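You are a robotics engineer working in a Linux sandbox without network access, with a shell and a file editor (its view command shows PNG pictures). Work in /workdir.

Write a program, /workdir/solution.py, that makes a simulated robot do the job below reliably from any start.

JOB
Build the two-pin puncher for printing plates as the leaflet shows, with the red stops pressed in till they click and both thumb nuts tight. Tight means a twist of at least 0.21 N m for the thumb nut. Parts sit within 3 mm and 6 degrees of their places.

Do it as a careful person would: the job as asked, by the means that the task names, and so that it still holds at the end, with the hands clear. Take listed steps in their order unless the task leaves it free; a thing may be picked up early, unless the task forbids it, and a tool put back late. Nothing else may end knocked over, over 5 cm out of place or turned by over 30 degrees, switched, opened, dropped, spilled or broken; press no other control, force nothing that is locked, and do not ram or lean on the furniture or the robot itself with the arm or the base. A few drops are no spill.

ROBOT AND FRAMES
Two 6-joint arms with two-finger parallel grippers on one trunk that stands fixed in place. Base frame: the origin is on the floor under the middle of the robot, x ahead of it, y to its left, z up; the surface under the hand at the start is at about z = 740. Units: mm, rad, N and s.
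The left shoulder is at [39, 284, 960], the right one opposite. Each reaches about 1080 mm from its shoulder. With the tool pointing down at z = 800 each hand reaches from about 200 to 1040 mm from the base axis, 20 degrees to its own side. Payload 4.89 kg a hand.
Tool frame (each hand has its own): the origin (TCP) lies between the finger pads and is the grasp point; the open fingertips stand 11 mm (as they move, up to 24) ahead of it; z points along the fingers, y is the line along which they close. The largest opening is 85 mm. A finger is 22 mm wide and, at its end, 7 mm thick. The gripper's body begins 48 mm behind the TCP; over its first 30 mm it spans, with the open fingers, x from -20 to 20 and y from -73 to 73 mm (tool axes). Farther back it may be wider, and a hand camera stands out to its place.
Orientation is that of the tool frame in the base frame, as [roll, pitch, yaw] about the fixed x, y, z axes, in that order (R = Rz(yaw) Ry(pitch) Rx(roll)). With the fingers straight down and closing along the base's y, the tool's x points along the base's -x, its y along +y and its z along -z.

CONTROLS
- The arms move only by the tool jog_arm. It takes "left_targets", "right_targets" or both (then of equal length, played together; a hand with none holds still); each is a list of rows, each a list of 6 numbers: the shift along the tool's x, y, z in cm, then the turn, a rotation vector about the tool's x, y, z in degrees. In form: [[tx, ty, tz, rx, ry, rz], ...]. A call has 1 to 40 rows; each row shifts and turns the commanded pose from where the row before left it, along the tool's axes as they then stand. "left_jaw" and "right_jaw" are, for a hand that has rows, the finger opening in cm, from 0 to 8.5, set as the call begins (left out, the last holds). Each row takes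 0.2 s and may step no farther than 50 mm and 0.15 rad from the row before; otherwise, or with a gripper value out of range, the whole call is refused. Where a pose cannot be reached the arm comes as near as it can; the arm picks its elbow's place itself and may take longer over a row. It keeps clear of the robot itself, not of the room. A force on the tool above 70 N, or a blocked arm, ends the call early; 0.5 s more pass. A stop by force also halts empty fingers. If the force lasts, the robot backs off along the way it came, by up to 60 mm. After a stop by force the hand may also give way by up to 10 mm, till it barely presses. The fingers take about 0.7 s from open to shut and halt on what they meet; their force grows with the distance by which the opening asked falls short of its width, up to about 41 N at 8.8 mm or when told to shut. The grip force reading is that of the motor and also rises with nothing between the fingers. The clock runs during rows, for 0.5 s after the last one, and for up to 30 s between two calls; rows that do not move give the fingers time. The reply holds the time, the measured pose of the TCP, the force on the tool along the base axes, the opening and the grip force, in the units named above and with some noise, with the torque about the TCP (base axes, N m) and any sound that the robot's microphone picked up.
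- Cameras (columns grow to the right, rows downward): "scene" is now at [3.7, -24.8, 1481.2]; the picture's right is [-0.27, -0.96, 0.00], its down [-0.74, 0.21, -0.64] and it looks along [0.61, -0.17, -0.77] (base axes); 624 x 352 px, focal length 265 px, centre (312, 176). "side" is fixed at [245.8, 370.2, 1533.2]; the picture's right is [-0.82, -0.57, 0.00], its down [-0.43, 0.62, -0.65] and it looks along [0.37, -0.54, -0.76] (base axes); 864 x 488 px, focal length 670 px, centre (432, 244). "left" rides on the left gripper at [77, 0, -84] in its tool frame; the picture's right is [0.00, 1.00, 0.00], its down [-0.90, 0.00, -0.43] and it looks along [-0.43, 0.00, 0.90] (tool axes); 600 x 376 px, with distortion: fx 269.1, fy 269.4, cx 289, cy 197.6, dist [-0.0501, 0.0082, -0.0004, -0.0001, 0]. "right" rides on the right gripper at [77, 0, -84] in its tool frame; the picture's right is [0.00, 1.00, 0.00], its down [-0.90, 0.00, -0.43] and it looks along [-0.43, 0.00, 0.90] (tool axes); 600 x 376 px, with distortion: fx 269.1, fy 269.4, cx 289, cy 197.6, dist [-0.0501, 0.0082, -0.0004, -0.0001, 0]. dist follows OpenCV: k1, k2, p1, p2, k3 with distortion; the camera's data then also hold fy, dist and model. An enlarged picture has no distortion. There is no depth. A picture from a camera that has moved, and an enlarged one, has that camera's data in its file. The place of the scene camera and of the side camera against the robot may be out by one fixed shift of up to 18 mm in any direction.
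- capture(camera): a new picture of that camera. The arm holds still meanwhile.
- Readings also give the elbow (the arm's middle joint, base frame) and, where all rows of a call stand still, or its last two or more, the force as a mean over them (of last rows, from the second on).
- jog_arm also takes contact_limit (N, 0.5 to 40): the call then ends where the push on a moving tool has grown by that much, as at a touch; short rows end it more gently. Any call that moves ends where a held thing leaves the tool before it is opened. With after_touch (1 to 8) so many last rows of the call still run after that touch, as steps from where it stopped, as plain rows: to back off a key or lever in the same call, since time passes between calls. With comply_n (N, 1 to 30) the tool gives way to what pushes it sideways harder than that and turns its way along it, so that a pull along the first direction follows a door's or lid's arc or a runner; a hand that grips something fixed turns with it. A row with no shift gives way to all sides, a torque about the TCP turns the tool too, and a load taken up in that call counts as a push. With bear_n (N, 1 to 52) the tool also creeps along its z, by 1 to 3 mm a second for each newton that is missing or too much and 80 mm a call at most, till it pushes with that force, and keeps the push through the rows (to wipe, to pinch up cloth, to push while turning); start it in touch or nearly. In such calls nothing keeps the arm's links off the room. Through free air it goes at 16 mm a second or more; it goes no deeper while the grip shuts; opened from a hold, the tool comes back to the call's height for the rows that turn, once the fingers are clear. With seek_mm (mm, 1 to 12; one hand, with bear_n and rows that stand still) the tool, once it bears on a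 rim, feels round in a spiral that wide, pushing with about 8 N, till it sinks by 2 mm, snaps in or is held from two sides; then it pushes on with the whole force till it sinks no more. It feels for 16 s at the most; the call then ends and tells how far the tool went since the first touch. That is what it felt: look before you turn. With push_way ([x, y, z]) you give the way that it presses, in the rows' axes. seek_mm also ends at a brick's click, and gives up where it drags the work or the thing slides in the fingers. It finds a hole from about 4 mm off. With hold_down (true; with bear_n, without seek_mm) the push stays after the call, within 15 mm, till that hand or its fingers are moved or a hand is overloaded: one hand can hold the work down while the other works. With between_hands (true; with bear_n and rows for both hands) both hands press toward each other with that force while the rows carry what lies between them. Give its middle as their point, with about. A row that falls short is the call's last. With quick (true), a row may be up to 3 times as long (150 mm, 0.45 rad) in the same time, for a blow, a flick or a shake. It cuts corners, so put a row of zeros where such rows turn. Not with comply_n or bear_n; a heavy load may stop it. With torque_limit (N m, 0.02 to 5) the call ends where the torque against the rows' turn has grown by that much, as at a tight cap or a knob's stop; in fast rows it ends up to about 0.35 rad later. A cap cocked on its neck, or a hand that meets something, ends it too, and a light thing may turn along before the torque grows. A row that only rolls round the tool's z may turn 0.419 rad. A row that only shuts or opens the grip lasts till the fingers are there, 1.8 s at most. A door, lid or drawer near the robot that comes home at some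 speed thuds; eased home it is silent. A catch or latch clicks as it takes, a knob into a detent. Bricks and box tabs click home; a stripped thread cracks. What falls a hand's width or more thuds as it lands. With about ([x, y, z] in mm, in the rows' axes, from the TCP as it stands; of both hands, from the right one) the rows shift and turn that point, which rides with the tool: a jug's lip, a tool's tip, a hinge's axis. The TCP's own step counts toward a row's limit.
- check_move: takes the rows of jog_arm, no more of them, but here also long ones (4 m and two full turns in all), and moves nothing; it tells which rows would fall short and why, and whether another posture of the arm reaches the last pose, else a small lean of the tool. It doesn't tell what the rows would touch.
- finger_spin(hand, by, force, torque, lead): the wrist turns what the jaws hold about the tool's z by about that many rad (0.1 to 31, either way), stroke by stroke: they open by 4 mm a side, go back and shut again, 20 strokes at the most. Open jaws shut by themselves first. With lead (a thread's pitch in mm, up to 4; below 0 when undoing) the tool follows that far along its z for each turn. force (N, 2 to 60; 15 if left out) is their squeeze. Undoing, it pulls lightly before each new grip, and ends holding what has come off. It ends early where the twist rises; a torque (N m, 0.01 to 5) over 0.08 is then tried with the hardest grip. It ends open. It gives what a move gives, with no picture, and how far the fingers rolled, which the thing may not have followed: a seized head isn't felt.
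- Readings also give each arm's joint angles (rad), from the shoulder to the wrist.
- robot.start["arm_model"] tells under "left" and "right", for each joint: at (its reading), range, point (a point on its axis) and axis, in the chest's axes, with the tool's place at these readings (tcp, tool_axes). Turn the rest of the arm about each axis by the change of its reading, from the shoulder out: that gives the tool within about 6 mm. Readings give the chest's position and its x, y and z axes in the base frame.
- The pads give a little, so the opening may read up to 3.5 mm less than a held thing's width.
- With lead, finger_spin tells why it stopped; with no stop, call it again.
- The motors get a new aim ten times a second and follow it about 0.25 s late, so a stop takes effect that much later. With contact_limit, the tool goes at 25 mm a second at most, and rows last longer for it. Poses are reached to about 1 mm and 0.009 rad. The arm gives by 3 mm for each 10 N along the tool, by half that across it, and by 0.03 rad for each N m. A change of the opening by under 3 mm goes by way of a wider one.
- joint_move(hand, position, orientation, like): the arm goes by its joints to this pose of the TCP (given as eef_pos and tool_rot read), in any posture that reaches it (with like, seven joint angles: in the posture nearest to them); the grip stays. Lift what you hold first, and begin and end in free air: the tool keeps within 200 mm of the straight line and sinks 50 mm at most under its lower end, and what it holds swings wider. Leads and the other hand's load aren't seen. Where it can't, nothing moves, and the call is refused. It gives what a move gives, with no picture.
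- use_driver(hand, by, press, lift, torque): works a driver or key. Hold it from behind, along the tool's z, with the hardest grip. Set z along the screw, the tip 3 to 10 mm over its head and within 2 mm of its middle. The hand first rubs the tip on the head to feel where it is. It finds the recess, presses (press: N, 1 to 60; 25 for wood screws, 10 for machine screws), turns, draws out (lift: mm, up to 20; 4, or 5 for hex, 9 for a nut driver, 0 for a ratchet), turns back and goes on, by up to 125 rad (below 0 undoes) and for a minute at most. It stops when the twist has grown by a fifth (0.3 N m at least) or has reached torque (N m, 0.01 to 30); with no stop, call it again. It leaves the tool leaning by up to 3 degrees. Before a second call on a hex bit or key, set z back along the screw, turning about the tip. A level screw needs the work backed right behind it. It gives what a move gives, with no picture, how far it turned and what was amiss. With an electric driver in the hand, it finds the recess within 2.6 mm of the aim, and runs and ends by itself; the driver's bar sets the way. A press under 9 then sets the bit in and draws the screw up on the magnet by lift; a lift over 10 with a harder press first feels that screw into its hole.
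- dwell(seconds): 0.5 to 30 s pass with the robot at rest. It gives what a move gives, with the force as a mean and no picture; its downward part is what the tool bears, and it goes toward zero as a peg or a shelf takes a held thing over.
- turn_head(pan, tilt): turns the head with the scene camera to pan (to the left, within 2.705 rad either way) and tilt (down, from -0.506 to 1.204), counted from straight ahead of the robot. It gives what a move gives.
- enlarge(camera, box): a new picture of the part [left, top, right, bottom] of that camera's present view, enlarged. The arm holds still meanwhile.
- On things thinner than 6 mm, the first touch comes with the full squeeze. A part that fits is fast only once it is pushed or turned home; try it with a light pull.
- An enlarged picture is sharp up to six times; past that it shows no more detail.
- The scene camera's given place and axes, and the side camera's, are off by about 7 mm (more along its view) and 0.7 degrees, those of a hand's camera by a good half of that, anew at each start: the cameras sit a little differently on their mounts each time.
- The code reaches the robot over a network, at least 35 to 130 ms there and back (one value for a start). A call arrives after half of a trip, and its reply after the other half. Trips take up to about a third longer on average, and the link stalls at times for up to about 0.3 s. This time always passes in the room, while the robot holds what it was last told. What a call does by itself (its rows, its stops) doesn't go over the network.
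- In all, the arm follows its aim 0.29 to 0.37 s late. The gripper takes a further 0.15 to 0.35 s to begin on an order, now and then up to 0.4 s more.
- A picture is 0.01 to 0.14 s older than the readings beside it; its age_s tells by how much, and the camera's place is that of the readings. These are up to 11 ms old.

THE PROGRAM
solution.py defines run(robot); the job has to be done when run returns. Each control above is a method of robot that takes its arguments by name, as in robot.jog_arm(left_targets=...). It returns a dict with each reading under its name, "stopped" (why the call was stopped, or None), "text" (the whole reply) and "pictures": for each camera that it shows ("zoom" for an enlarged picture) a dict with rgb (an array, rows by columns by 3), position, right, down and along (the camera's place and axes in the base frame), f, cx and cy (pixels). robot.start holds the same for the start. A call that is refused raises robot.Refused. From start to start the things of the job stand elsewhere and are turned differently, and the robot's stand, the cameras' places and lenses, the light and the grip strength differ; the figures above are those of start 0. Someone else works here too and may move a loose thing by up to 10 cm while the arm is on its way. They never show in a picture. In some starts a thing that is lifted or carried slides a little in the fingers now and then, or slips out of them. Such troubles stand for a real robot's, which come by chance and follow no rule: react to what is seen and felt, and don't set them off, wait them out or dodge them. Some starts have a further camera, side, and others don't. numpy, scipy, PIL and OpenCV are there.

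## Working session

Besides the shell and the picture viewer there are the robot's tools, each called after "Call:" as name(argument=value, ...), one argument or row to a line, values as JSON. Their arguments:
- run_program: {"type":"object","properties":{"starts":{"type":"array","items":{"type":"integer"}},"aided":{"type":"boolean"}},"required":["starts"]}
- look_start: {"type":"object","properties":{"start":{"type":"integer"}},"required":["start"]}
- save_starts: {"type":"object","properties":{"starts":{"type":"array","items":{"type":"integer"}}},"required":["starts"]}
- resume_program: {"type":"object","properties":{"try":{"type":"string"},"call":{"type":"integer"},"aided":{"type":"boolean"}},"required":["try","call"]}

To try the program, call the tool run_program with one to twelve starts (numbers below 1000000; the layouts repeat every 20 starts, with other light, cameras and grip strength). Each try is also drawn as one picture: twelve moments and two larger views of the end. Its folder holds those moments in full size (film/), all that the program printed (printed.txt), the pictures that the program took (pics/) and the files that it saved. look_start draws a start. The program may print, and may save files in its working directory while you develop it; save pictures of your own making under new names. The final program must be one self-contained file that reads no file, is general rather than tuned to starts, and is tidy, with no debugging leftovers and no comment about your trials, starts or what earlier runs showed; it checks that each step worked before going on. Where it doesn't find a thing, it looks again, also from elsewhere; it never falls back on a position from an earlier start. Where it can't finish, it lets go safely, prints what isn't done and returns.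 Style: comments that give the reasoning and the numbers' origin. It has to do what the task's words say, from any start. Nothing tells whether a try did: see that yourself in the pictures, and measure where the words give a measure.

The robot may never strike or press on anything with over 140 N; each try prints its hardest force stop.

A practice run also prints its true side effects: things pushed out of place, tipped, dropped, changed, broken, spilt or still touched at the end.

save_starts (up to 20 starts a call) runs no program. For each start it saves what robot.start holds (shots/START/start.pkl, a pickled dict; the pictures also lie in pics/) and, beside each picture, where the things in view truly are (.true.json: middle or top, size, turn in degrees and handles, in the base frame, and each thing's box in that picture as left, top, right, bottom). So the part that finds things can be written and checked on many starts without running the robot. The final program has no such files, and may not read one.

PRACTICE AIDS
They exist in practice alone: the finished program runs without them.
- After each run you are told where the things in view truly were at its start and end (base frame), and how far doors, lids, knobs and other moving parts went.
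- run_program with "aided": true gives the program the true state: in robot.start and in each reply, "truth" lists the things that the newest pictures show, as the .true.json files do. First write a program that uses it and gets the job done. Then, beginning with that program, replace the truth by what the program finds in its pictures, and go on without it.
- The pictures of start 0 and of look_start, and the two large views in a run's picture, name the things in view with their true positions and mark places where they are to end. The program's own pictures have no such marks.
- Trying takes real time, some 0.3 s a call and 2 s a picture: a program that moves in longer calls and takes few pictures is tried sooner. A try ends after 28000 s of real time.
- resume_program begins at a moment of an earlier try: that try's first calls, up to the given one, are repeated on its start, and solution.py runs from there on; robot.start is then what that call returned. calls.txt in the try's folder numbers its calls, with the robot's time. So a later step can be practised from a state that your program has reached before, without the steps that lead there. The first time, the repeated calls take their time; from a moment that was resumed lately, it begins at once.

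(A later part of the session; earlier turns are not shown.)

Call:
run_program(
  starts=[10,11,12,13,14,15,16,17,18,19],
  aided=true,
)

```text
start 10: the program ran to its end; ended at 109 s after 65 calls; force stops 0; side effects: none; picture: runs/015_start10/film.png
truly, at the start (base frame, mm): punch base middle [570.0, -90.0, 770.0], turned -90.0 degrees; guide plate middle [722.0, -125.0, 746.0], turned -84.0 degrees; punch die middle [445.0, -192.0, 750.0], turned 142.0 degrees; spacer middle [411.0, 70.0, 747.0], turned -47.0 degrees; die spring middle [442.0, -129.0, 752.0], turned 129.0 degrees; punch pin middle [760.0, 239.0, 766.0], turned -26.0 degrees; punch die middle [503.0, 67.0, 750.0], turned 152.0 degrees; spacer middle [651.0, -84.0, 747.0], turned 0.0 degrees; die spring middle [561.0, -338.0, 752.0], turned 3.0 degrees; punch pin middle [788.0, -100.0, 766.0], turned -20.0 degrees; press bar middle [639.0, -474.0, 760.0], turned -33.0 degrees; back stop middle [707.0, 147.0, 780.0], turned 76.0 degrees; thumb nut middle [464.0, -37.0, 747.0], turned 171.0 degrees; back stop middle [698.0, 108.0, 780.0], turned 76.0 degrees; thumb nut middle [378.0, -179.0, 747.0], turned 110.0 degrees; pin block middle [693.0, 89.0, 759.0], turned -104.0 degrees
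truly, at the end (base frame, mm): punch base middle [570.0, -90.0, 770.0], turned -90.0 degrees; guide plate middle [722.0, -125.0, 746.0], turned -84.0 degrees; punch die middle [445.0, -192.0, 750.0], turned 142.0 degrees; spacer middle [411.0, 70.0, 747.0], turned -47.0 degrees; die spring middle [442.0, -129.0, 752.0], turned 129.0 degrees; punch pin middle [760.0, 239.0, 766.0], turned -26.0 degrees; punch die middle [503.0, 67.0, 750.0], turned 152.0 degrees; spacer middle [651.0, -84.0, 747.0], turned 0.0 degrees; die spring middle [561.0, -338.0, 752.0], turned 3.0 degrees; punch pin middle [788.0, -100.0, 766.0], turned -20.0 degrees; press bar middle [639.0, -474.0, 760.0], turned -33.0 degrees; back stop middle [707.0, 147.0, 780.0], turned 76.0 degrees; thumb nut middle [464.0, -37.0, 747.0], turned 171.0 degrees; back stop middle [698.0, 108.0, 780.0], turned 76.0 degrees; thumb nut middle [378.0, -179.0, 747.0], turned 110.0 degrees; knurled knob middle [553.0, 715.0, 849.0], turned -90.0 degrees
truly, parts that move: brown box lid flap turns from 90 (shut) to 0 (open) degrees: 0 at the start, 0 to 0 on the way, 0 at the end

start 11: the program ran to its end; ended at 108 s after 65 calls; force stops 0; side effects: none; picture: runs/015_start11/film.png
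truly, at the start (base frame, mm): punch base middle [620.0, -90.0, 770.0], turned -90.0 degrees; guide plate middle [769.0, -100.0, 746.0], turned 83.0 degrees; punch die middle [605.0, 159.0, 750.0], turned 84.0 degrees; spacer middle [521.0, 35.0, 747.0], turned -171.0 degrees; die spring middle [543.0, -288.0, 752.0], turned 60.0 degrees; punch pin middle [514.0, 75.0, 766.0], turned -4.0 degrees; punch die middle [696.0, -179.0, 750.0], turned -23.0 degrees; spacer middle [872.0, 224.0, 747.0], turned -63.0 degrees; die spring middle [528.0, -165.0, 752.0], turned 176.0 degrees; punch pin middle [704.0, 121.0, 766.0], turned 130.0 degrees; press bar middle [793.0, -358.0, 760.0], turned 7.0 degrees; back stop middle [762.0, 169.0, 780.0], turned 88.0 degrees; thumb nut middle [463.0, -117.0, 747.0], turned 171.0 degrees; back stop middle [760.0, 129.0, 780.0], turned 88.0 degrees; thumb nut middle [648.0, -374.0, 747.0], turned 115.0 degrees; red roller middle [680.0, 310.0, 767.0], turned 0.0 degrees
truly, at the end (base frame, mm): punch base middle [620.0, -90.0, 770.0], turned -90.0 degrees; guide plate middle [769.0, -100.0, 746.0], turned 83.0 degrees; punch die middle [605.0, 159.0, 750.0], turned 84.0 degrees; spacer middle [521.0, 35.0, 747.0], turned -171.0 degrees; die spring middle [543.0, -288.0, 752.0], turned 60.0 degrees; punch pin middle [514.0, 75.0, 766.0], turned -4.0 degrees; punch die middle [696.0, -179.0, 750.0], turned -23.0 degrees; spacer middle [872.0, 224.0, 747.0], turned -63.0 degrees; die spring middle [528.0, -165.0, 752.0], turned 176.0 degrees; punch pin middle [704.0, 121.0, 766.0], turned 130.0 degrees; press bar middle [793.0, -358.0, 760.0], turned 7.0 degrees; back stop middle [762.0, 169.0, 780.0], turned 88.0 degrees;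 thumb nut middle [463.0, -117.0, 747.0], turned 171.0 degrees; back stop middle [760.0, 129.0, 780.0], turned 88.0 degrees; thumb nut middle [648.0, -374.0, 747.0], turned 115.0 degrees; brown box left lid wing middle [362.0, -695.0, 741.0], turned to 0.0 degrees (shut 90.0, open 0.0)
truly, parts that move: brown box left lid wing turns from 90 (shut) to 0 (open) degrees: 0 at the start, 0 to 0 on the way, 0 at the end; brown box lid flap turns from 90 (shut) to 0 (open) degrees: 0 at the start, 0 to 0 on the way, 0 at the end

start 12: the program ran to its end; ended at 109 s after 65 calls; force stops 0; side effects: none; picture: runs/015_start12/film.png
truly, at the start (base frame, mm): punch base middle [620.0, -90.0, 770.0], turned -90.0 degrees; guide plate middle [741.0, -140.0, 746.0], turned -81.0 degrees; punch die middle [416.0, 63.0, 750.0], turned -142.0 degrees; spacer middle [629.0, 213.0, 747.0], turned 69.0 degrees; die spring middle [425.0, -343.0, 752.0], turned 56.0 degrees; punch pin middle [571.0, 197.0, 766.0], turned -137.0 degrees; punch die middle [507.0, -172.0, 750.0], turned 45.0 degrees; spacer middle [519.0, -41.0, 747.0], turned 87.0 degrees; die spring middle [524.0, -122.0, 752.0], turned 176.0 degrees; punch pin middle [645.0, 145.0, 766.0], turned -36.0 degrees; press bar middle [715.0, -424.0, 760.0], turned -139.0 degrees; back stop middle [715.0, 208.0, 780.0], turned 119.0 degrees; thumb nut middle [544.0, -250.0, 747.0], turned -88.0 degrees; back stop middle [735.0, 173.0, 780.0], turned 119.0 degrees; thumb nut middle [585.0, -365.0, 747.0], turned -104.0 degrees; red roller middle [680.0, 310.0, 767.0], turned 0.0 degrees
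truly, at the end (base frame, mm): punch base middle [620.0, -90.0, 770.0], turned -90.0 degrees; guide plate middle [741.0, -140.0, 746.0], turned -81.0 degrees; punch die middle [416.0, 63.0, 750.0], turned -142.0 degrees; spacer middle [629.0, 213.0, 747.0], turned 69.0 degrees; die spring middle [425.0, -343.0, 752.0], turned 56.0 degrees; punch pin middle [571.0, 197.0, 766.0], turned -137.0 degrees; punch die middle [507.0, -172.0, 750.0], turned 45.0 degrees; spacer middle [519.0, -41.0, 747.0], turned 87.0 degrees; die spring middle [524.0, -122.0, 752.0], turned 176.0 degrees; punch pin middle [645.0, 145.0, 766.0], turned -36.0 degrees; press bar middle [715.0, -424.0, 760.0], turned -139.0 degrees; back stop middle [715.0, 208.0, 780.0], turned 119.0 degrees; thumb nut middle [544.0, -250.0, 747.0], turned -88.0 degrees; back stop middle [735.0, 173.0, 780.0], turned 119.0 degrees; thumb nut middle [585.0, -365.0, 747.0], turned -104.0 degrees; brown box left lid wing middle [362.0, -695.0, 741.0], turned to 0.0 degrees (shut 90.0, open 0.0)
truly, parts that move: brown box left lid wing turns from 90 (shut) to 0 (open) degrees: 0 at the start, 0 to 0 on the way, 0 at the end; brown box lid flap turns from 90 (shut) to 0 (open) degrees: 0 at the start, 0 to 0 on the way, 0 at the end

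start 13: the program ran to its end; ended at 107 s after 61 calls; force stops 0; side effects: none; picture: runs/015_start13/film.png
truly, at the start (base frame, mm): punch base middle [628.0, -201.0, 770.0], turned -104.0 degrees; guide plate middle [770.0, 65.0, 746.0], turned -103.0 degrees; punch die middle [499.0, 43.0, 750.0], turned 100.0 degrees; spacer middle [608.0, 112.0, 747.0], turned 104.0 degrees; die spring middle [430.0, -52.0, 752.0], turned 43.0 degrees; punch pin middle [881.0, 284.0, 766.0], turned 20.0 degrees; punch die middle [584.0, 308.0, 750.0], turned 141.0 degrees; spacer middle [481.0, 209.0, 747.0], turned 92.0 degrees; die spring middle [642.0, 2.0, 752.0], turned 99.0 degrees; punch pin middle [654.0, 275.0, 766.0], turned 34.0 degrees; press bar middle [787.0, -223.0, 760.0], turned -77.0 degrees; back stop middle [788.0, 348.0, 780.0], turned 93.0 degrees; thumb nut middle [418.0, -198.0, 747.0], turned -123.0 degrees; back stop middle [790.0, 308.0, 780.0], turned 93.0 degrees; thumb nut middle [570.0, -15.0, 747.0], turned 170.0 degrees; pin block middle [791.0, 288.0, 759.0], turned -87.0 degrees
truly, at the end (base frame, mm): punch base middle [628.0, -201.0, 770.0], turned -104.0 degrees; guide plate middle [770.0, 65.0, 746.0], turned -103.0 degrees; punch die middle [499.0, 43.0, 750.0], turned 100.0 degrees; spacer middle [608.0, 112.0, 747.0], turned 104.0 degrees; die spring middle [430.0, -52.0, 752.0], turned 43.0 degrees; punch pin middle [881.0, 284.0, 766.0], turned 20.0 degrees; punch die middle [584.0, 308.0, 750.0], turned 141.0 degrees; spacer middle [481.0, 209.0, 747.0], turned 92.0 degrees; die spring middle [642.0, 2.0, 752.0], turned 99.0 degrees; punch pin middle [654.0, 275.0, 766.0], turned 34.0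 degrees; press bar middle [787.0, -223.0, 760.0], turned -77.0 degrees; back stop middle [788.0, 348.0, 780.0], turned 93.0 degrees; thumb nut middle [418.0, -198.0, 747.0], turned -123.0 degrees; back stop middle [790.0, 308.0, 780.0], turned 93.0 degrees; thumb nut middle [570.0, -15.0, 747.0], turned 170.0 degrees; brown box left back ear middle [351.0, -654.0, 741.0], turned to 0.0 degrees (shut 90.0, open 0.0)
truly, parts that move: brown box left back ear turns from 90 (shut) to 0 (open) degrees: 0 at the start, 0 to 0 on the way, 0 at the end; brown box left lid wing turns from 90 (shut) to 0 (open) degrees: 0 at the start, 0 to 0 on the way, 0 at the end; brown box lid flap turns from 90 (shut) to 0 (open) degrees: 0 at the start, 0 to 0 on the way, 0 at the end

start 14: the program ran to its end; ended at 107 s after 61 calls; force stops 0; side effects: none; picture: runs/015_start14/film.png
truly, at the start (base frame, mm): punch base middle [536.0, -346.0, 770.0], turned -37.0 degrees; guide plate middle [768.0, -235.0, 746.0], turned 57.0 degrees; punch die middle [746.0, 58.0, 750.0], turned 79.0 degrees; spacer middle [886.0, 84.0, 747.0], turned 107.0 degrees; die spring middle [740.0, -42.0, 752.0], turned 2.0 degrees; punch pin middle [701.0, 95.0, 766.0], turned -10.0 degrees; punch die middle [682.0, -90.0, 750.0], turned -121.0 degrees; spacer middle [707.0, 156.0, 747.0], turned 163.0 degrees; die spring middle [584.0, -109.0, 752.0], turned 60.0 degrees; punch pin middle [507.0, 77.0, 766.0], turned 170.0 degrees; press bar middle [874.0, -484.0, 760.0], turned 148.0 degrees; back stop middle [823.0, 131.0, 780.0], turned 81.0 degrees; thumb nut middle [576.0, 24.0, 747.0], turned -152.0 degrees; back stop middle [817.0, 91.0, 780.0], turned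 81.0 degrees; thumb nut middle [718.0, -426.0, 747.0], turned 69.0 degrees; red roller middle [730.0, 260.0, 767.0], turned 0.0 degrees
truly, at the end (base frame, mm): punch base middle [536.0, -346.0, 770.0], turned -37.0 degrees; guide plate middle [768.0, -235.0, 746.0], turned 57.0 degrees; punch die middle [746.0, 58.0, 750.0], turned 79.0 degrees; spacer middle [886.0, 84.0, 747.0], turned 107.0 degrees; die spring middle [740.0, -42.0, 752.0], turned 2.0 degrees; punch pin middle [701.0, 95.0, 766.0], turned -10.0 degrees; punch die middle [682.0, -90.0, 750.0], turned -121.0 degrees; spacer middle [707.0, 156.0, 747.0], turned 163.0 degrees; die spring middle [584.0, -109.0, 752.0], turned 60.0 degrees; punch pin middle [507.0, 77.0, 766.0], turned 170.0 degrees; press bar middle [874.0, -484.0, 760.0], turned 148.0 degrees; back stop middle [823.0, 131.0, 780.0], turned 81.0 degrees; thumb nut middle [576.0, 24.0, 747.0], turned -152.0 degrees; back stop middle [817.0, 91.0, 780.0], turned 81.0 degrees; thumb nut middle [718.0, -426.0, 747.0], turned 69.0 degrees; brown box left lid wing middle [412.0, -745.0, 741.0], turned to 0.0 degrees (shut 90.0, open 0.0)
truly, parts that move: brown box left lid wing turns from 90 (shut) to 0 (open) degrees: 0 at the start, 0 to 0 on the way, 0 at the end; brown box lid flap turns from 90 (shut) to 0 (open) degrees: 0 at the start, 0 to 0 on the way, 0 at the end

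start 15: the program ran to its end; ended at 117 s after 65 calls; force stops 0; side effects: none; picture: runs/015_start15/film.png
truly, at the start (base frame, mm): punch base middle [591.0, -11.0, 770.0], turned 104.0 degrees; guide plate middle [741.0, -119.0, 746.0], turned -92.0 degrees; punch die middle [374.0, 227.0, 750.0], turned -125.0 degrees; spacer middle [450.0, -78.0, 747.0], turned 123.0 degrees; die spring middle [412.0, -157.0, 752.0], turned 4.0 degrees; punch pin middle [448.0, 140.0, 766.0], turned 146.0 degrees; punch die middle [702.0, 265.0, 750.0], turned -33.0 degrees; spacer middle [582.0, 303.0, 747.0], turned 50.0 degrees; die spring middle [756.0, -324.0, 752.0], turned -143.0 degrees; punch pin middle [550.0, 204.0, 766.0], turned -86.0 degrees; press bar middle [391.0, -384.0, 760.0], turned 150.0 degrees; back stop middle [714.0, 189.0, 780.0], turned 89.0 degrees; thumb nut middle [566.0, -260.0, 747.0], turned -35.0 degrees; back stop middle [713.0, 149.0, 780.0], turned 89.0 degrees; thumb nut middle [562.0, -185.0, 747.0], turned -38.0 degrees; red roller middle [630.0, 360.0, 767.0], turned 0.0 degrees
truly, at the end (base frame, mm): punch base middle [591.0, -11.0, 770.0], turned 104.0 degrees; guide plate middle [741.0, -119.0, 746.0], turned -92.0 degrees; punch die middle [374.0, 227.0, 750.0], turned -125.0 degrees; spacer middle [450.0, -78.0, 747.0], turned 123.0 degrees; die spring middle [412.0, -157.0, 752.0], turned 4.0 degrees; punch pin middle [448.0, 140.0, 766.0], turned 146.0 degrees; punch die middle [702.0, 265.0, 750.0], turned -33.0 degrees; spacer middle [582.0, 303.0, 747.0], turned 50.0 degrees; die spring middle [756.0, -324.0, 752.0], turned -143.0 degrees; punch pin middle [550.0, 204.0, 766.0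], turned -86.0 degrees; press bar middle [391.0, -384.0, 760.0], turned 150.0 degrees; back stop middle [714.0, 189.0, 780.0], turned 89.0 degrees; thumb nut middle [566.0, -260.0, 747.0], turned -35.0 degrees; back stop middle [713.0, 149.0, 780.0], turned 89.0 degrees; thumb nut middle [562.0, -185.0, 747.0], turned -38.0 degrees; knurled knob middle [553.0, 555.0, 849.0], turned -90.0 degrees
truly, parts that move: brown box left lid wing turns from 90 (shut) to 0 (open) degrees: 0 at the start, 0 to 0 on the way, 0 at the end

start 16: the program ran to its end; ended at 107 s after 65 calls; force stops 0; side effects: none; picture: runs/015_start16/film.png
truly, at the start (base frame, mm): punch base middle [434.0, -172.0, 770.0], turned 25.0 degrees; guide plate middle [679.0, -108.0, 746.0], turned -87.0 degrees; punch die middle [707.0, 61.0, 750.0], turned -68.0 degrees; spacer middle [394.0, 131.0, 747.0], turned 29.0 degrees; die spring middle [569.0, -373.0, 752.0], turned -57.0 degrees; punch pin middle [650.0, 234.0, 766.0], turned 171.0 degrees; punch die middle [616.0, -98.0, 750.0], turned -103.0 degrees; spacer middle [482.0, 189.0, 747.0], turned -10.0 degrees; die spring middle [619.0, -423.0, 752.0], turned -177.0 degrees; punch pin middle [708.0, 119.0, 766.0], turned 83.0 degrees; press bar middle [507.0, -373.0, 760.0], turned -89.0 degrees; back stop middle [779.0, 221.0, 780.0], turned 107.0 degrees; thumb nut middle [510.0, 59.0, 747.0], turned 81.0 degrees; back stop middle [791.0, 183.0, 780.0], turned 107.0 degrees; thumb nut middle [705.0, -293.0, 747.0], turned 78.0 degrees; red roller middle [630.0, 310.0, 767.0], turned 0.0 degrees
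truly, at the end (base frame, mm): punch base middle [434.0, -172.0, 770.0], turned 25.0 degrees; guide plate middle [679.0, -108.0, 746.0], turned -87.0 degrees; punch die middle [707.0, 61.0, 750.0], turned -68.0 degrees; spacer middle [394.0, 131.0, 747.0], turned 29.0 degrees; die spring middle [569.0, -373.0, 752.0], turned -57.0 degrees; punch pin middle [650.0, 234.0, 766.0], turned 171.0 degrees; punch die middle [616.0, -98.0, 750.0], turned -103.0 degrees; spacer middle [482.0, 189.0, 747.0], turned -10.0 degrees; die spring middle [619.0, -423.0, 752.0], turned -177.0 degrees; punch pin middle [708.0, 119.0, 766.0], turned 83.0 degrees; press bar middle [507.0, -373.0, 760.0], turned -89.0 degrees; back stop middle [779.0, 221.0, 780.0], turned 107.0 degrees; thumb nut middle [510.0, 59.0, 747.0], turned 81.0 degrees; back stop middle [791.0, 183.0, 780.0], turned 107.0 degrees; thumb nut middle [705.0, -293.0, 747.0], turned 78.0 degrees; knurled knob middle [553.0, 715.0, 849.0], turned -90.0 degrees
truly, parts that move: brown box lid flap turns from 90 (shut) to 0 (open) degrees: 0 at the start, 0 to 0 on the way, 0 at the end

start 17: the program ran to its end; ended at 106 s after 64 calls; force stops 0; side effects: none; picture: runs/015_start17/film.png
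truly, at the start (base frame, mm): punch base middle [668.0, -118.0, 770.0], turned -82.0 degrees; guide plate middle [902.0, -118.0, 746.0], turned -91.0 degrees; punch die middle [797.0, -7.0, 750.0], turned 162.0 degrees; spacer middle [816.0, -58.0, 747.0], turned -74.0 degrees; die spring middle [793.0, -169.0, 752.0], turned 137.0 degrees; punch pin middle [792.0, 79.0, 766.0], turned 55.0 degrees; punch die middle [690.0, 249.0, 750.0], turned -151.0 degrees; spacer middle [932.0, 204.0, 747.0], turned 105.0 degrees; die spring middle [661.0, -296.0, 752.0], turned 70.0 degrees; punch pin middle [756.0, 244.0, 766.0], turned -104.0 degrees; press bar middle [860.0, -449.0, 760.0], turned 127.0 degrees; back stop middle [876.0, 175.0, 780.0], turned 93.0 degrees; thumb nut middle [561.0, -249.0, 747.0], turned 4.0 degrees; back stop middle [878.0, 135.0, 780.0], turned 93.0 degrees; thumb nut middle [610.0, -355.0, 747.0], turned -93.0 degrees; red roller middle [780.0, 310.0, 767.0], turned 0.0 degrees
truly, at the end (base frame, mm): punch base middle [668.0, -118.0, 770.0], turned -82.0 degrees; guide plate middle [902.0, -118.0, 746.0], turned -91.0 degrees; punch die middle [797.0, -7.0, 750.0], turned 162.0 degrees; spacer middle [816.0, -58.0, 747.0], turned -74.0 degrees; die spring middle [793.0, -169.0, 752.0], turned 137.0 degrees; punch pin middle [792.0, 79.0, 766.0], turned 55.0 degrees; punch die middle [690.0, 249.0, 750.0], turned -151.0 degrees; spacer middle [932.0, 204.0, 747.0], turned 105.0 degrees; die spring middle [661.0, -296.0, 752.0], turned 70.0 degrees; punch pin middle [756.0, 244.0, 766.0], turned -104.0 degrees; press bar middle [860.0, -449.0, 760.0], turned 127.0 degrees; back stop middle [876.0, 175.0, 780.0], turned 93.0 degrees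; thumb nut middle [561.0, -249.0, 747.0], turned 4.0 degrees; back stop middle [878.0, 135.0, 780.0], turned 93.0 degrees; thumb nut middle [610.0, -355.0, 747.0], turned -93.0 degrees; brown box left lid wing middle [462.0, -695.0, 741.0], turned to 0.0 degrees (shut 90.0, open 0.0)
truly, parts that move: brown box left lid wing turns from 90 (shut) to 0 (open) degrees: 0 at the start, 0 to 0 on the way, 0 at the end; brown box lid flap turns from 90 (shut) to 0 (open) degrees: 0 at the start, 0 to 0 on the way, 0 at the end; brown box right lid wing turns from 90 (shut) to 0 (open) degrees: 0 at the start, 0 to 0 on the way, 0 at the end

start 18: the program ran to its end; ended at 108 s after 65 calls; force stops 0; side effects: none; picture: runs/015_start18/film.png
truly, at the start (base frame, mm): punch base middle [532.0, -178.0, 770.0], turned 172.0 degrees; guide plate middle [753.0, -85.0, 746.0], turned -87.0 degrees; punch die middle [850.0, 161.0, 750.0], turned -112.0 degrees; spacer middle [559.0, 212.0, 747.0], turned 57.0 degrees; die spring middle [649.0, -7.0, 752.0], turned -172.0 degrees; punch pin middle [580.0, 110.0, 766.0], turned -20.0 degrees; punch die middle [559.0, -82.0, 750.0], turned 142.0 degrees; spacer middle [458.0, -6.0, 747.0], turned 31.0 degrees; die spring middle [307.0, -327.0, 752.0], turned -115.0 degrees; punch pin middle [487.0, 108.0, 766.0], turned 146.0 degrees; press bar middle [807.0, -430.0, 760.0], turned 0.0 degrees; back stop middle [705.0, 221.0, 780.0], turned 84.0 degrees; thumb nut middle [542.0, 34.0, 747.0], turned 149.0 degrees; back stop middle [701.0, 181.0, 780.0], turned 84.0 degrees; thumb nut middle [728.0, -326.0, 747.0], turned -173.0 degrees; red roller middle [630.0, 310.0, 767.0], turned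 0.0 degrees
truly, at the end (base frame, mm): punch base middle [532.0, -178.0, 770.0], turned 172.0 degrees; guide plate middle [753.0, -85.0, 746.0], turned -87.0 degrees; punch die middle [850.0, 161.0, 750.0], turned -112.0 degrees; spacer middle [559.0, 212.0, 747.0], turned 57.0 degrees; die spring middle [649.0, -7.0, 752.0], turned -172.0 degrees; punch pin middle [580.0, 110.0, 766.0], turned -20.0 degrees; punch die middle [559.0, -82.0, 750.0], turned 142.0 degrees; spacer middle [458.0, -6.0, 747.0], turned 31.0 degrees; die spring middle [307.0, -327.0, 752.0], turned -115.0 degrees; punch pin middle [487.0, 108.0, 766.0], turned 146.0 degrees; press bar middle [807.0, -430.0, 760.0], turned 0.0 degrees; back stop middle [705.0, 221.0, 780.0], turned 84.0 degrees; thumb nut middle [542.0, 34.0, 747.0], turned 149.0 degrees; back stop middle [701.0, 181.0, 780.0], turned 84.0 degrees; thumb nut middle [728.0, -326.0, 747.0], turned -173.0 degrees; knurled knob middle [553.0, 715.0, 849.0], turned -90.0 degrees
truly, parts that move: brown box lid flap turns from 90 (shut) to 0 (open) degrees: 0 at the start, 0 to 0 on the way, 0 at the end

start 19: the program ran to its end; ended at 109 s after 65 calls; force stops 0; side effects: none; picture: runs/015_start19/film.png
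truly, at the start (base frame, mm): punch base middle [456.0, -31.0, 770.0], turned -29.0 degrees; guide plate middle [709.0, -158.0, 746.0], turned -90.0 degrees; punch die middle [815.0, 203.0, 750.0], turned 107.0 degrees; spacer middle [534.0, 106.0, 747.0], turned 100.0 degrees; die spring middle [582.0, -223.0, 752.0], turned 105.0 degrees; punch pin middle [598.0, 134.0, 766.0], turned 64.0 degrees; punch die middle [698.0, -3.0, 750.0], turned 75.0 degrees; spacer middle [599.0, 246.0, 747.0], turned -120.0 degrees; die spring middle [502.0, -289.0, 752.0], turned -164.0 degrees; punch pin middle [629.0, -75.0, 766.0], turned -173.0 degrees; press bar middle [788.0, -447.0, 760.0], turned 144.0 degrees; back stop middle [711.0, 222.0, 780.0], turned 89.0 degrees; thumb nut middle [662.0, -338.0, 747.0], turned -61.0 degrees; back stop middle [710.0, 182.0, 780.0], turned 89.0 degrees; thumb nut middle [514.0, -404.0, 747.0], turned 34.0 degrees; red roller middle [630.0, 310.0, 767.0], turned 0.0 degrees
truly, at the end (base frame, mm): punch base middle [456.0, -31.0, 770.0], turned -29.0 degrees; guide plate middle [709.0, -158.0, 746.0], turned -90.0 degrees; punch die middle [815.0, 203.0, 750.0], turned 107.0 degrees; spacer middle [534.0, 106.0, 747.0], turned 100.0 degrees; die spring middle [582.0, -223.0, 752.0], turned 105.0 degrees; punch pin middle [598.0, 134.0, 766.0], turned 64.0 degrees; punch die middle [698.0, -3.0, 750.0], turned 75.0 degrees; spacer middle [599.0, 246.0, 747.0], turned -120.0 degrees; die spring middle [502.0, -289.0, 752.0], turned -164.0 degrees; punch pin middle [629.0, -75.0, 766.0], turned -173.0 degrees; press bar middle [788.0, -447.0, 760.0], turned 144.0 degrees; back stop middle [711.0, 222.0, 780.0], turned 89.0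 degrees; thumb nut middle [662.0, -338.0, 747.0], turned -61.0 degrees; back stop middle [710.0, 182.0, 780.0], turned 89.0 degrees; thumb nut middle [514.0, -404.0, 747.0], turned 34.0 degrees; knurled knob middle [553.0, 505.0, 849.0], turned -90.0 degrees
truly, parts that move: brown box lid flap turns from 90 (shut) to 0 (open) degrees: 0 at the start, 0 to 0 on the way, 0 at the end
```

```bash
cd /workdir && ls && cat build.sh && wc -l src/* dev/*
```

```text
__pycache__
build.sh
dev
ov.py
pics
runs
shots
solution.py
src
start0
#!/bin/sh
# ./build.sh [extra file]: the library plus an experiment, or the whole program
cd /workdir
if [ -n "$1" ]; then cat src/[1-5]*.py "$@" > solution.py; else cat src/*.py > solution.py; fi
python3 -m py_compile solution.py
   74 src/10_geom.py
   18 src/15_debug.py
   87 src/20_shape.py
   32 src/25_parts.py
  145 src/30_view.py
  191 src/40_hand.py
   45 src/50_calib.py
   51 dev/base.py
   83 dev/cal0.py
    2 dev/cal3.pkl
   23 dev/dims.py
   44 dev/dims2.py
   21 dev/e1.py
   25 dev/e2.py
   19 dev/e3.py
   20 dev/lib.py
    2 dev/log.sh
   81 dev/m1.py
   21 dev/m2.py
  100 dev/m3.py
   23 dev/m4.py
   24 dev/m5.py
    8 dev/mont.py
   18 dev/reach.py
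   23 dev/reach2.py
    5 dev/t1.py
   19 dev/t_cal.py
    8 dev/v1.py
 1212 total
```

```bash
cd /workdir && cat src/10_geom.py src/15_debug.py src/20_shape.py src/25_parts.py
```

```text
import itertools

import cv2
import numpy as np
from scipy.spatial.transform import Rotation

# ------------------------------------------------------------------ poses
# A pose is a 4x4 matrix; lengths are in mm, angles in rad.

EX, EY, EZ = np.eye(3)


def pose(position=(0, 0, 0), rotvec=(0, 0, 0)):
    T = np.eye(4)
    T[:3, :3] = Rotation.from_rotvec(np.array(rotvec, float)).as_matrix()
    T[:3, 3] = position
    return T


def upright(position, yaw=0.0):
    return pose(position, (0, 0, yaw))


def inv(T):
    return np.linalg.inv(T)


def apply(T, points):
    return np.asarray(points, float) @ T[:3, :3].T + T[:3, 3]


def shifted(T, by):
    return pose(by) @ T


def twisted(T, twist):
    """T after a shift and a turn about its own origin, both in outer axes."""
    out = pose(rotvec=twist[3:]) @ T
    out[:3, 3] = T[:3, 3] + twist[:3]
    return out


def turn_between(A, B):
    """The rotation vector, in outer axes, that takes A's axes to B's."""
    return Rotation.from_matrix(B[:3, :3] @ A[:3, :3].T).as_rotvec()


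def yaw_of(T):
    return np.arctan2(T[1, 0], T[0, 0])


def wrap(angle):
    return (angle + np.pi) % (2 * np.pi) - np.pi


def norm(v):
    return np.linalg.norm(v, axis=-1)


def unit(v):
    return v / np.maximum(norm(v), 1e-9)[..., None]


def flat_distance(A, B):
    return norm(A[:2, 3] - B[:2, 3])


def hand_down(position, yaw=0.0, lean=0.0):
    """Tool pose with the fingers down and the camera looking along `yaw`.

    A positive lean swings the fingertips forward, the way the camera looks.
    """
    return upright(position, yaw) @ pose(rotvec=(0, np.pi - lean, 0))


# DEBUG-BEGIN
import pickle
np.set_printoptions(precision=2, suppress=True, linewidth=200)
CALLS = [0]
def note(*words):
    with open('trace.txt', 'a') as f: print(*words, file=f)
def trace(hand, control, args):
    CALLS[0] += 1
    r = hand.reply
    a = ' '.join(f'{len(v)}r' if 'targets' in k else f'{k.split("_")[-1]}={v:.3g}' for k, v in args.items() if k not in ('push_way', 'hand'))
    tail = r['text'].split('head pan, tilt')[-1].split('\n')[1:]
    note(f"  #{CALLS[0]} t{r['t']:.0f} {hand.side[0]} {control[:3]} {a} -> {np.array(hand.read('eef_pos'))} e{np.round(hand.tcp[:3,3]-hand.aim[:3,3],1)} w{hand.opening} g{hand.read('finger_force'):.0f} F{np.round(hand.read('contact_force'))}", ' | '.join(t[:130].replace("the force on the tool changed by as much as was asked; the commanded pose now lies on the row's line", 'TOUCH') for t in tail))
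def trace_view(hand, pic):
    CALLS[0] += 1
    pickle.dump(dict(pic={k: v for k, v in pic.items() if k != 'rgb'}, tcp=hand.tcp, mount=hand.mount, side=hand.side, opening=hand.opening, truth=hand.reply.get('truth')), open(f'v{CALLS[0]:03d}.pkl', 'wb'))
    note(f'  #{CALLS[0]} pic')
# DEBUG-END

# ----------------------------------------------------------------- shapes

def circle(x, y, z, r):
    a = np.linspace(0, 2 * np.pi, int(np.clip(6 * r, 20, 64)), endpoint=False)
    ring = np.c_[np.cos(a), np.sin(a), 0 * a]
    return r * ring + (x, y, z), np.cross(EZ, ring)


def line(a, b):
    a, b = np.array(a, float), np.array(b, float)
    n = int(np.clip(norm(b - a) / 1.2, 3, 60))
    t = (np.arange(n)[:, None] + 0.5) / n
    return a + t * (b - a), np.tile(unit(b - a), (n, 1))


class Shape:
    """A part as boxes, posts and holes, with its origin at its foot.

    box: (half x, half y, bottom, top)
    post: (x, y, radius, bottom, top, chamfer)
    hole: (x, y, radius, height of its mouth, chamfer)
    """

    def __init__(self, boxes=(), posts=(), holes=()):
        self.boxes, self.posts, self.holes = boxes, posts, holes
        self.height = max([b[3] for b in boxes] + [p[4] for p in posts])
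        self.radius = max([np.hypot(*b[:2]) for b in boxes] + [p[2] for p in posts])

    def outline(self, eye):
        """Points on the edges as seen from `eye`, and their directions.

        The third result says where to test whether each point is hidden: a
        hole's inner edge lies inside the solid, so its mouth stands for it.
        """
        edges, lift = [], []
        for hx, hy, z0, z1 in self.boxes:
            corners = [(hx, hy), (-hx, hy), (-hx, -hy), (hx, -hy)]
            for a, b in zip(corners, corners[1:] + corners[:1]):
                edges += [line((*a, z), (*b, z)) for z in (z0, z1)]
        for x, y, r, z0, z1, c in self.posts:
            edges += [circle(x, y, z0 + c, r), circle(x, y, z1 - c, r)]
            if c:
                edges += [circle(x, y, z1, r - c)]
            away = np.hypot(eye[0] - x, eye[1] - y)
            if away > 2 * r:
                for side in (1, -1):
                    a = np.arctan2(eye[1] - y, eye[0] - x) + side * np.arccos(r / away)
                    at = (x + r * np.cos(a), y + r * np.sin(a))
                    edges.append(line((*at, z0 + c), (*at, z1 - c)))
        lift += [0] * len(edges)
        for x, y, r, z, c in self.holes:
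            edges.append(circle(x, y, z, r + c))
            lift.append(0)
            if c:
                edges.append(circle(x, y, z - c, r))
                lift.append(c)
        points, ways = (np.vstack(e) for e in zip(*edges))
        lift = np.repeat(lift, [len(e[0]) for e in edges])
        return points, ways, points + lift[:, None] * EZ

    def hides(self, points, eye, grown=-0.15):
        """Whether the solid, grown by so much, stands between eye and points."""
        ray = eye - points
        ray[abs(ray) < 1e-9] = 1e-9

        def slab(axis, low, high):
            t = (np.array([[low - grown], [high + grown]]) - points[:, axis]) / ray[:, axis]
            return t.min(0), t.max(0)

        def tube(x, y, r):
            p, d = points[:, :2] - (x, y), ray[:, :2]
            a, b, c = (d * d).sum(1), (p * d).sum(1), (p * p).sum(1) - (r + grown) ** 2
            root = np.sqrt(np.maximum(b * b - a * c, 0))
            return (-b - root) / a, (-b + root) / a

        solids = [[slab(0, -hx, hx), slab(1, -hy, hy), slab(2, z0, z1)]
                  for hx, hy, z0, z1 in self.boxes]
        for x, y, r, z0, z1, c in self.posts:
            solids += [[tube(x, y, r), slab(2, z0 + c, z1 - c)],
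                       [tube(x, y, r - c), slab(2, z0, z1)]]
        hidden = np.zeros(len(points), bool)
        for spans in solids:
            enter, leave = np.max([s[0] for s in spans], 0), np.min([s[1] for s in spans], 0)
            hidden |= np.maximum(enter, 0) < np.minimum(leave, 1)
        return hidden


# -------------------------------------------------------------- the parts
# All sizes were measured in close pictures of the kit.

def pair(x, y, *rest):
    return [(x, y, *rest), (-x, y, *rest)]


BASE_TOP, POCKET_DEPTH, SEAT_DEPTH = 20.0, 8.0, 4.0
POCKET, STOP_HOLE, STUD = (50, -12), (22, 14), (95, 17)

SHAPES = {
    'base': Shape(boxes=[(125, 50, 0, BASE_TOP)],
                  posts=pair(*STUD, 4, BASE_TOP - 2, 61, 1.1),
                  holes=pair(*POCKET, 10.4, BASE_TOP, 0.8) + pair(*STOP_HOLE, 3.3, BASE_TOP, 0.8)),
    'die': Shape(posts=[(0, 0, 10, 0, 21.2, 0.75)], holes=[(0, 0, 3.3, 21.2, 0.75)]),
    'stop': Shape(posts=[(0, 0, 6.9, 7.5, 20.5, 0.2), (0, 0, 3, 0, 8.5, 0)]),
    'spacer': Shape(posts=[(0, 0, 10.5, 0, 15, 0.6)], holes=[(0, 0, 4.4, 15, 0.65)]),
    'plate': Shape(boxes=[(110, 28, 0, 13)],
                   holes=pair(95, 16, 4.4, 13, 0.7) + pair(50, -13, 9.2, 13, 0.7)),
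    'nut': Shape(posts=[(0, 0, 14, 5, 14, 0.6), (0, 0, 8, 0, 6, 0)], holes=[(0, 0, 4.4, 14, 0.6)]),
    'spring': Shape(posts=[(0, 0, 8.8, 0, 1.4, 0), (0, 0, 8.1, 1.4, 22.3, 0), (0, 0, 8.8, 22.3, 23.7, 0)],
                    holes=[(0, 0, 4.2, 23.7, 0)]),
    'pin': Shape(posts=[(0, 0, 3.15, 0, 31.5, 0.7), (0, 0, 8, 30.3, 43, 0.5), (0, 0, 4, 41.8, 51.8, 0.9)]),
    'bar': Shape(boxes=[(68, 12, 0, 13)], posts=[(0, 0, 19.7, 24.5, 37, 1.3), (0, 0, 8, 12, 25, 0)],
                 holes=pair(50, 0, 4.7, 13, 0)),
}


def body_of(kind):
    return [(SHAPES[kind], np.eye(4))]
```

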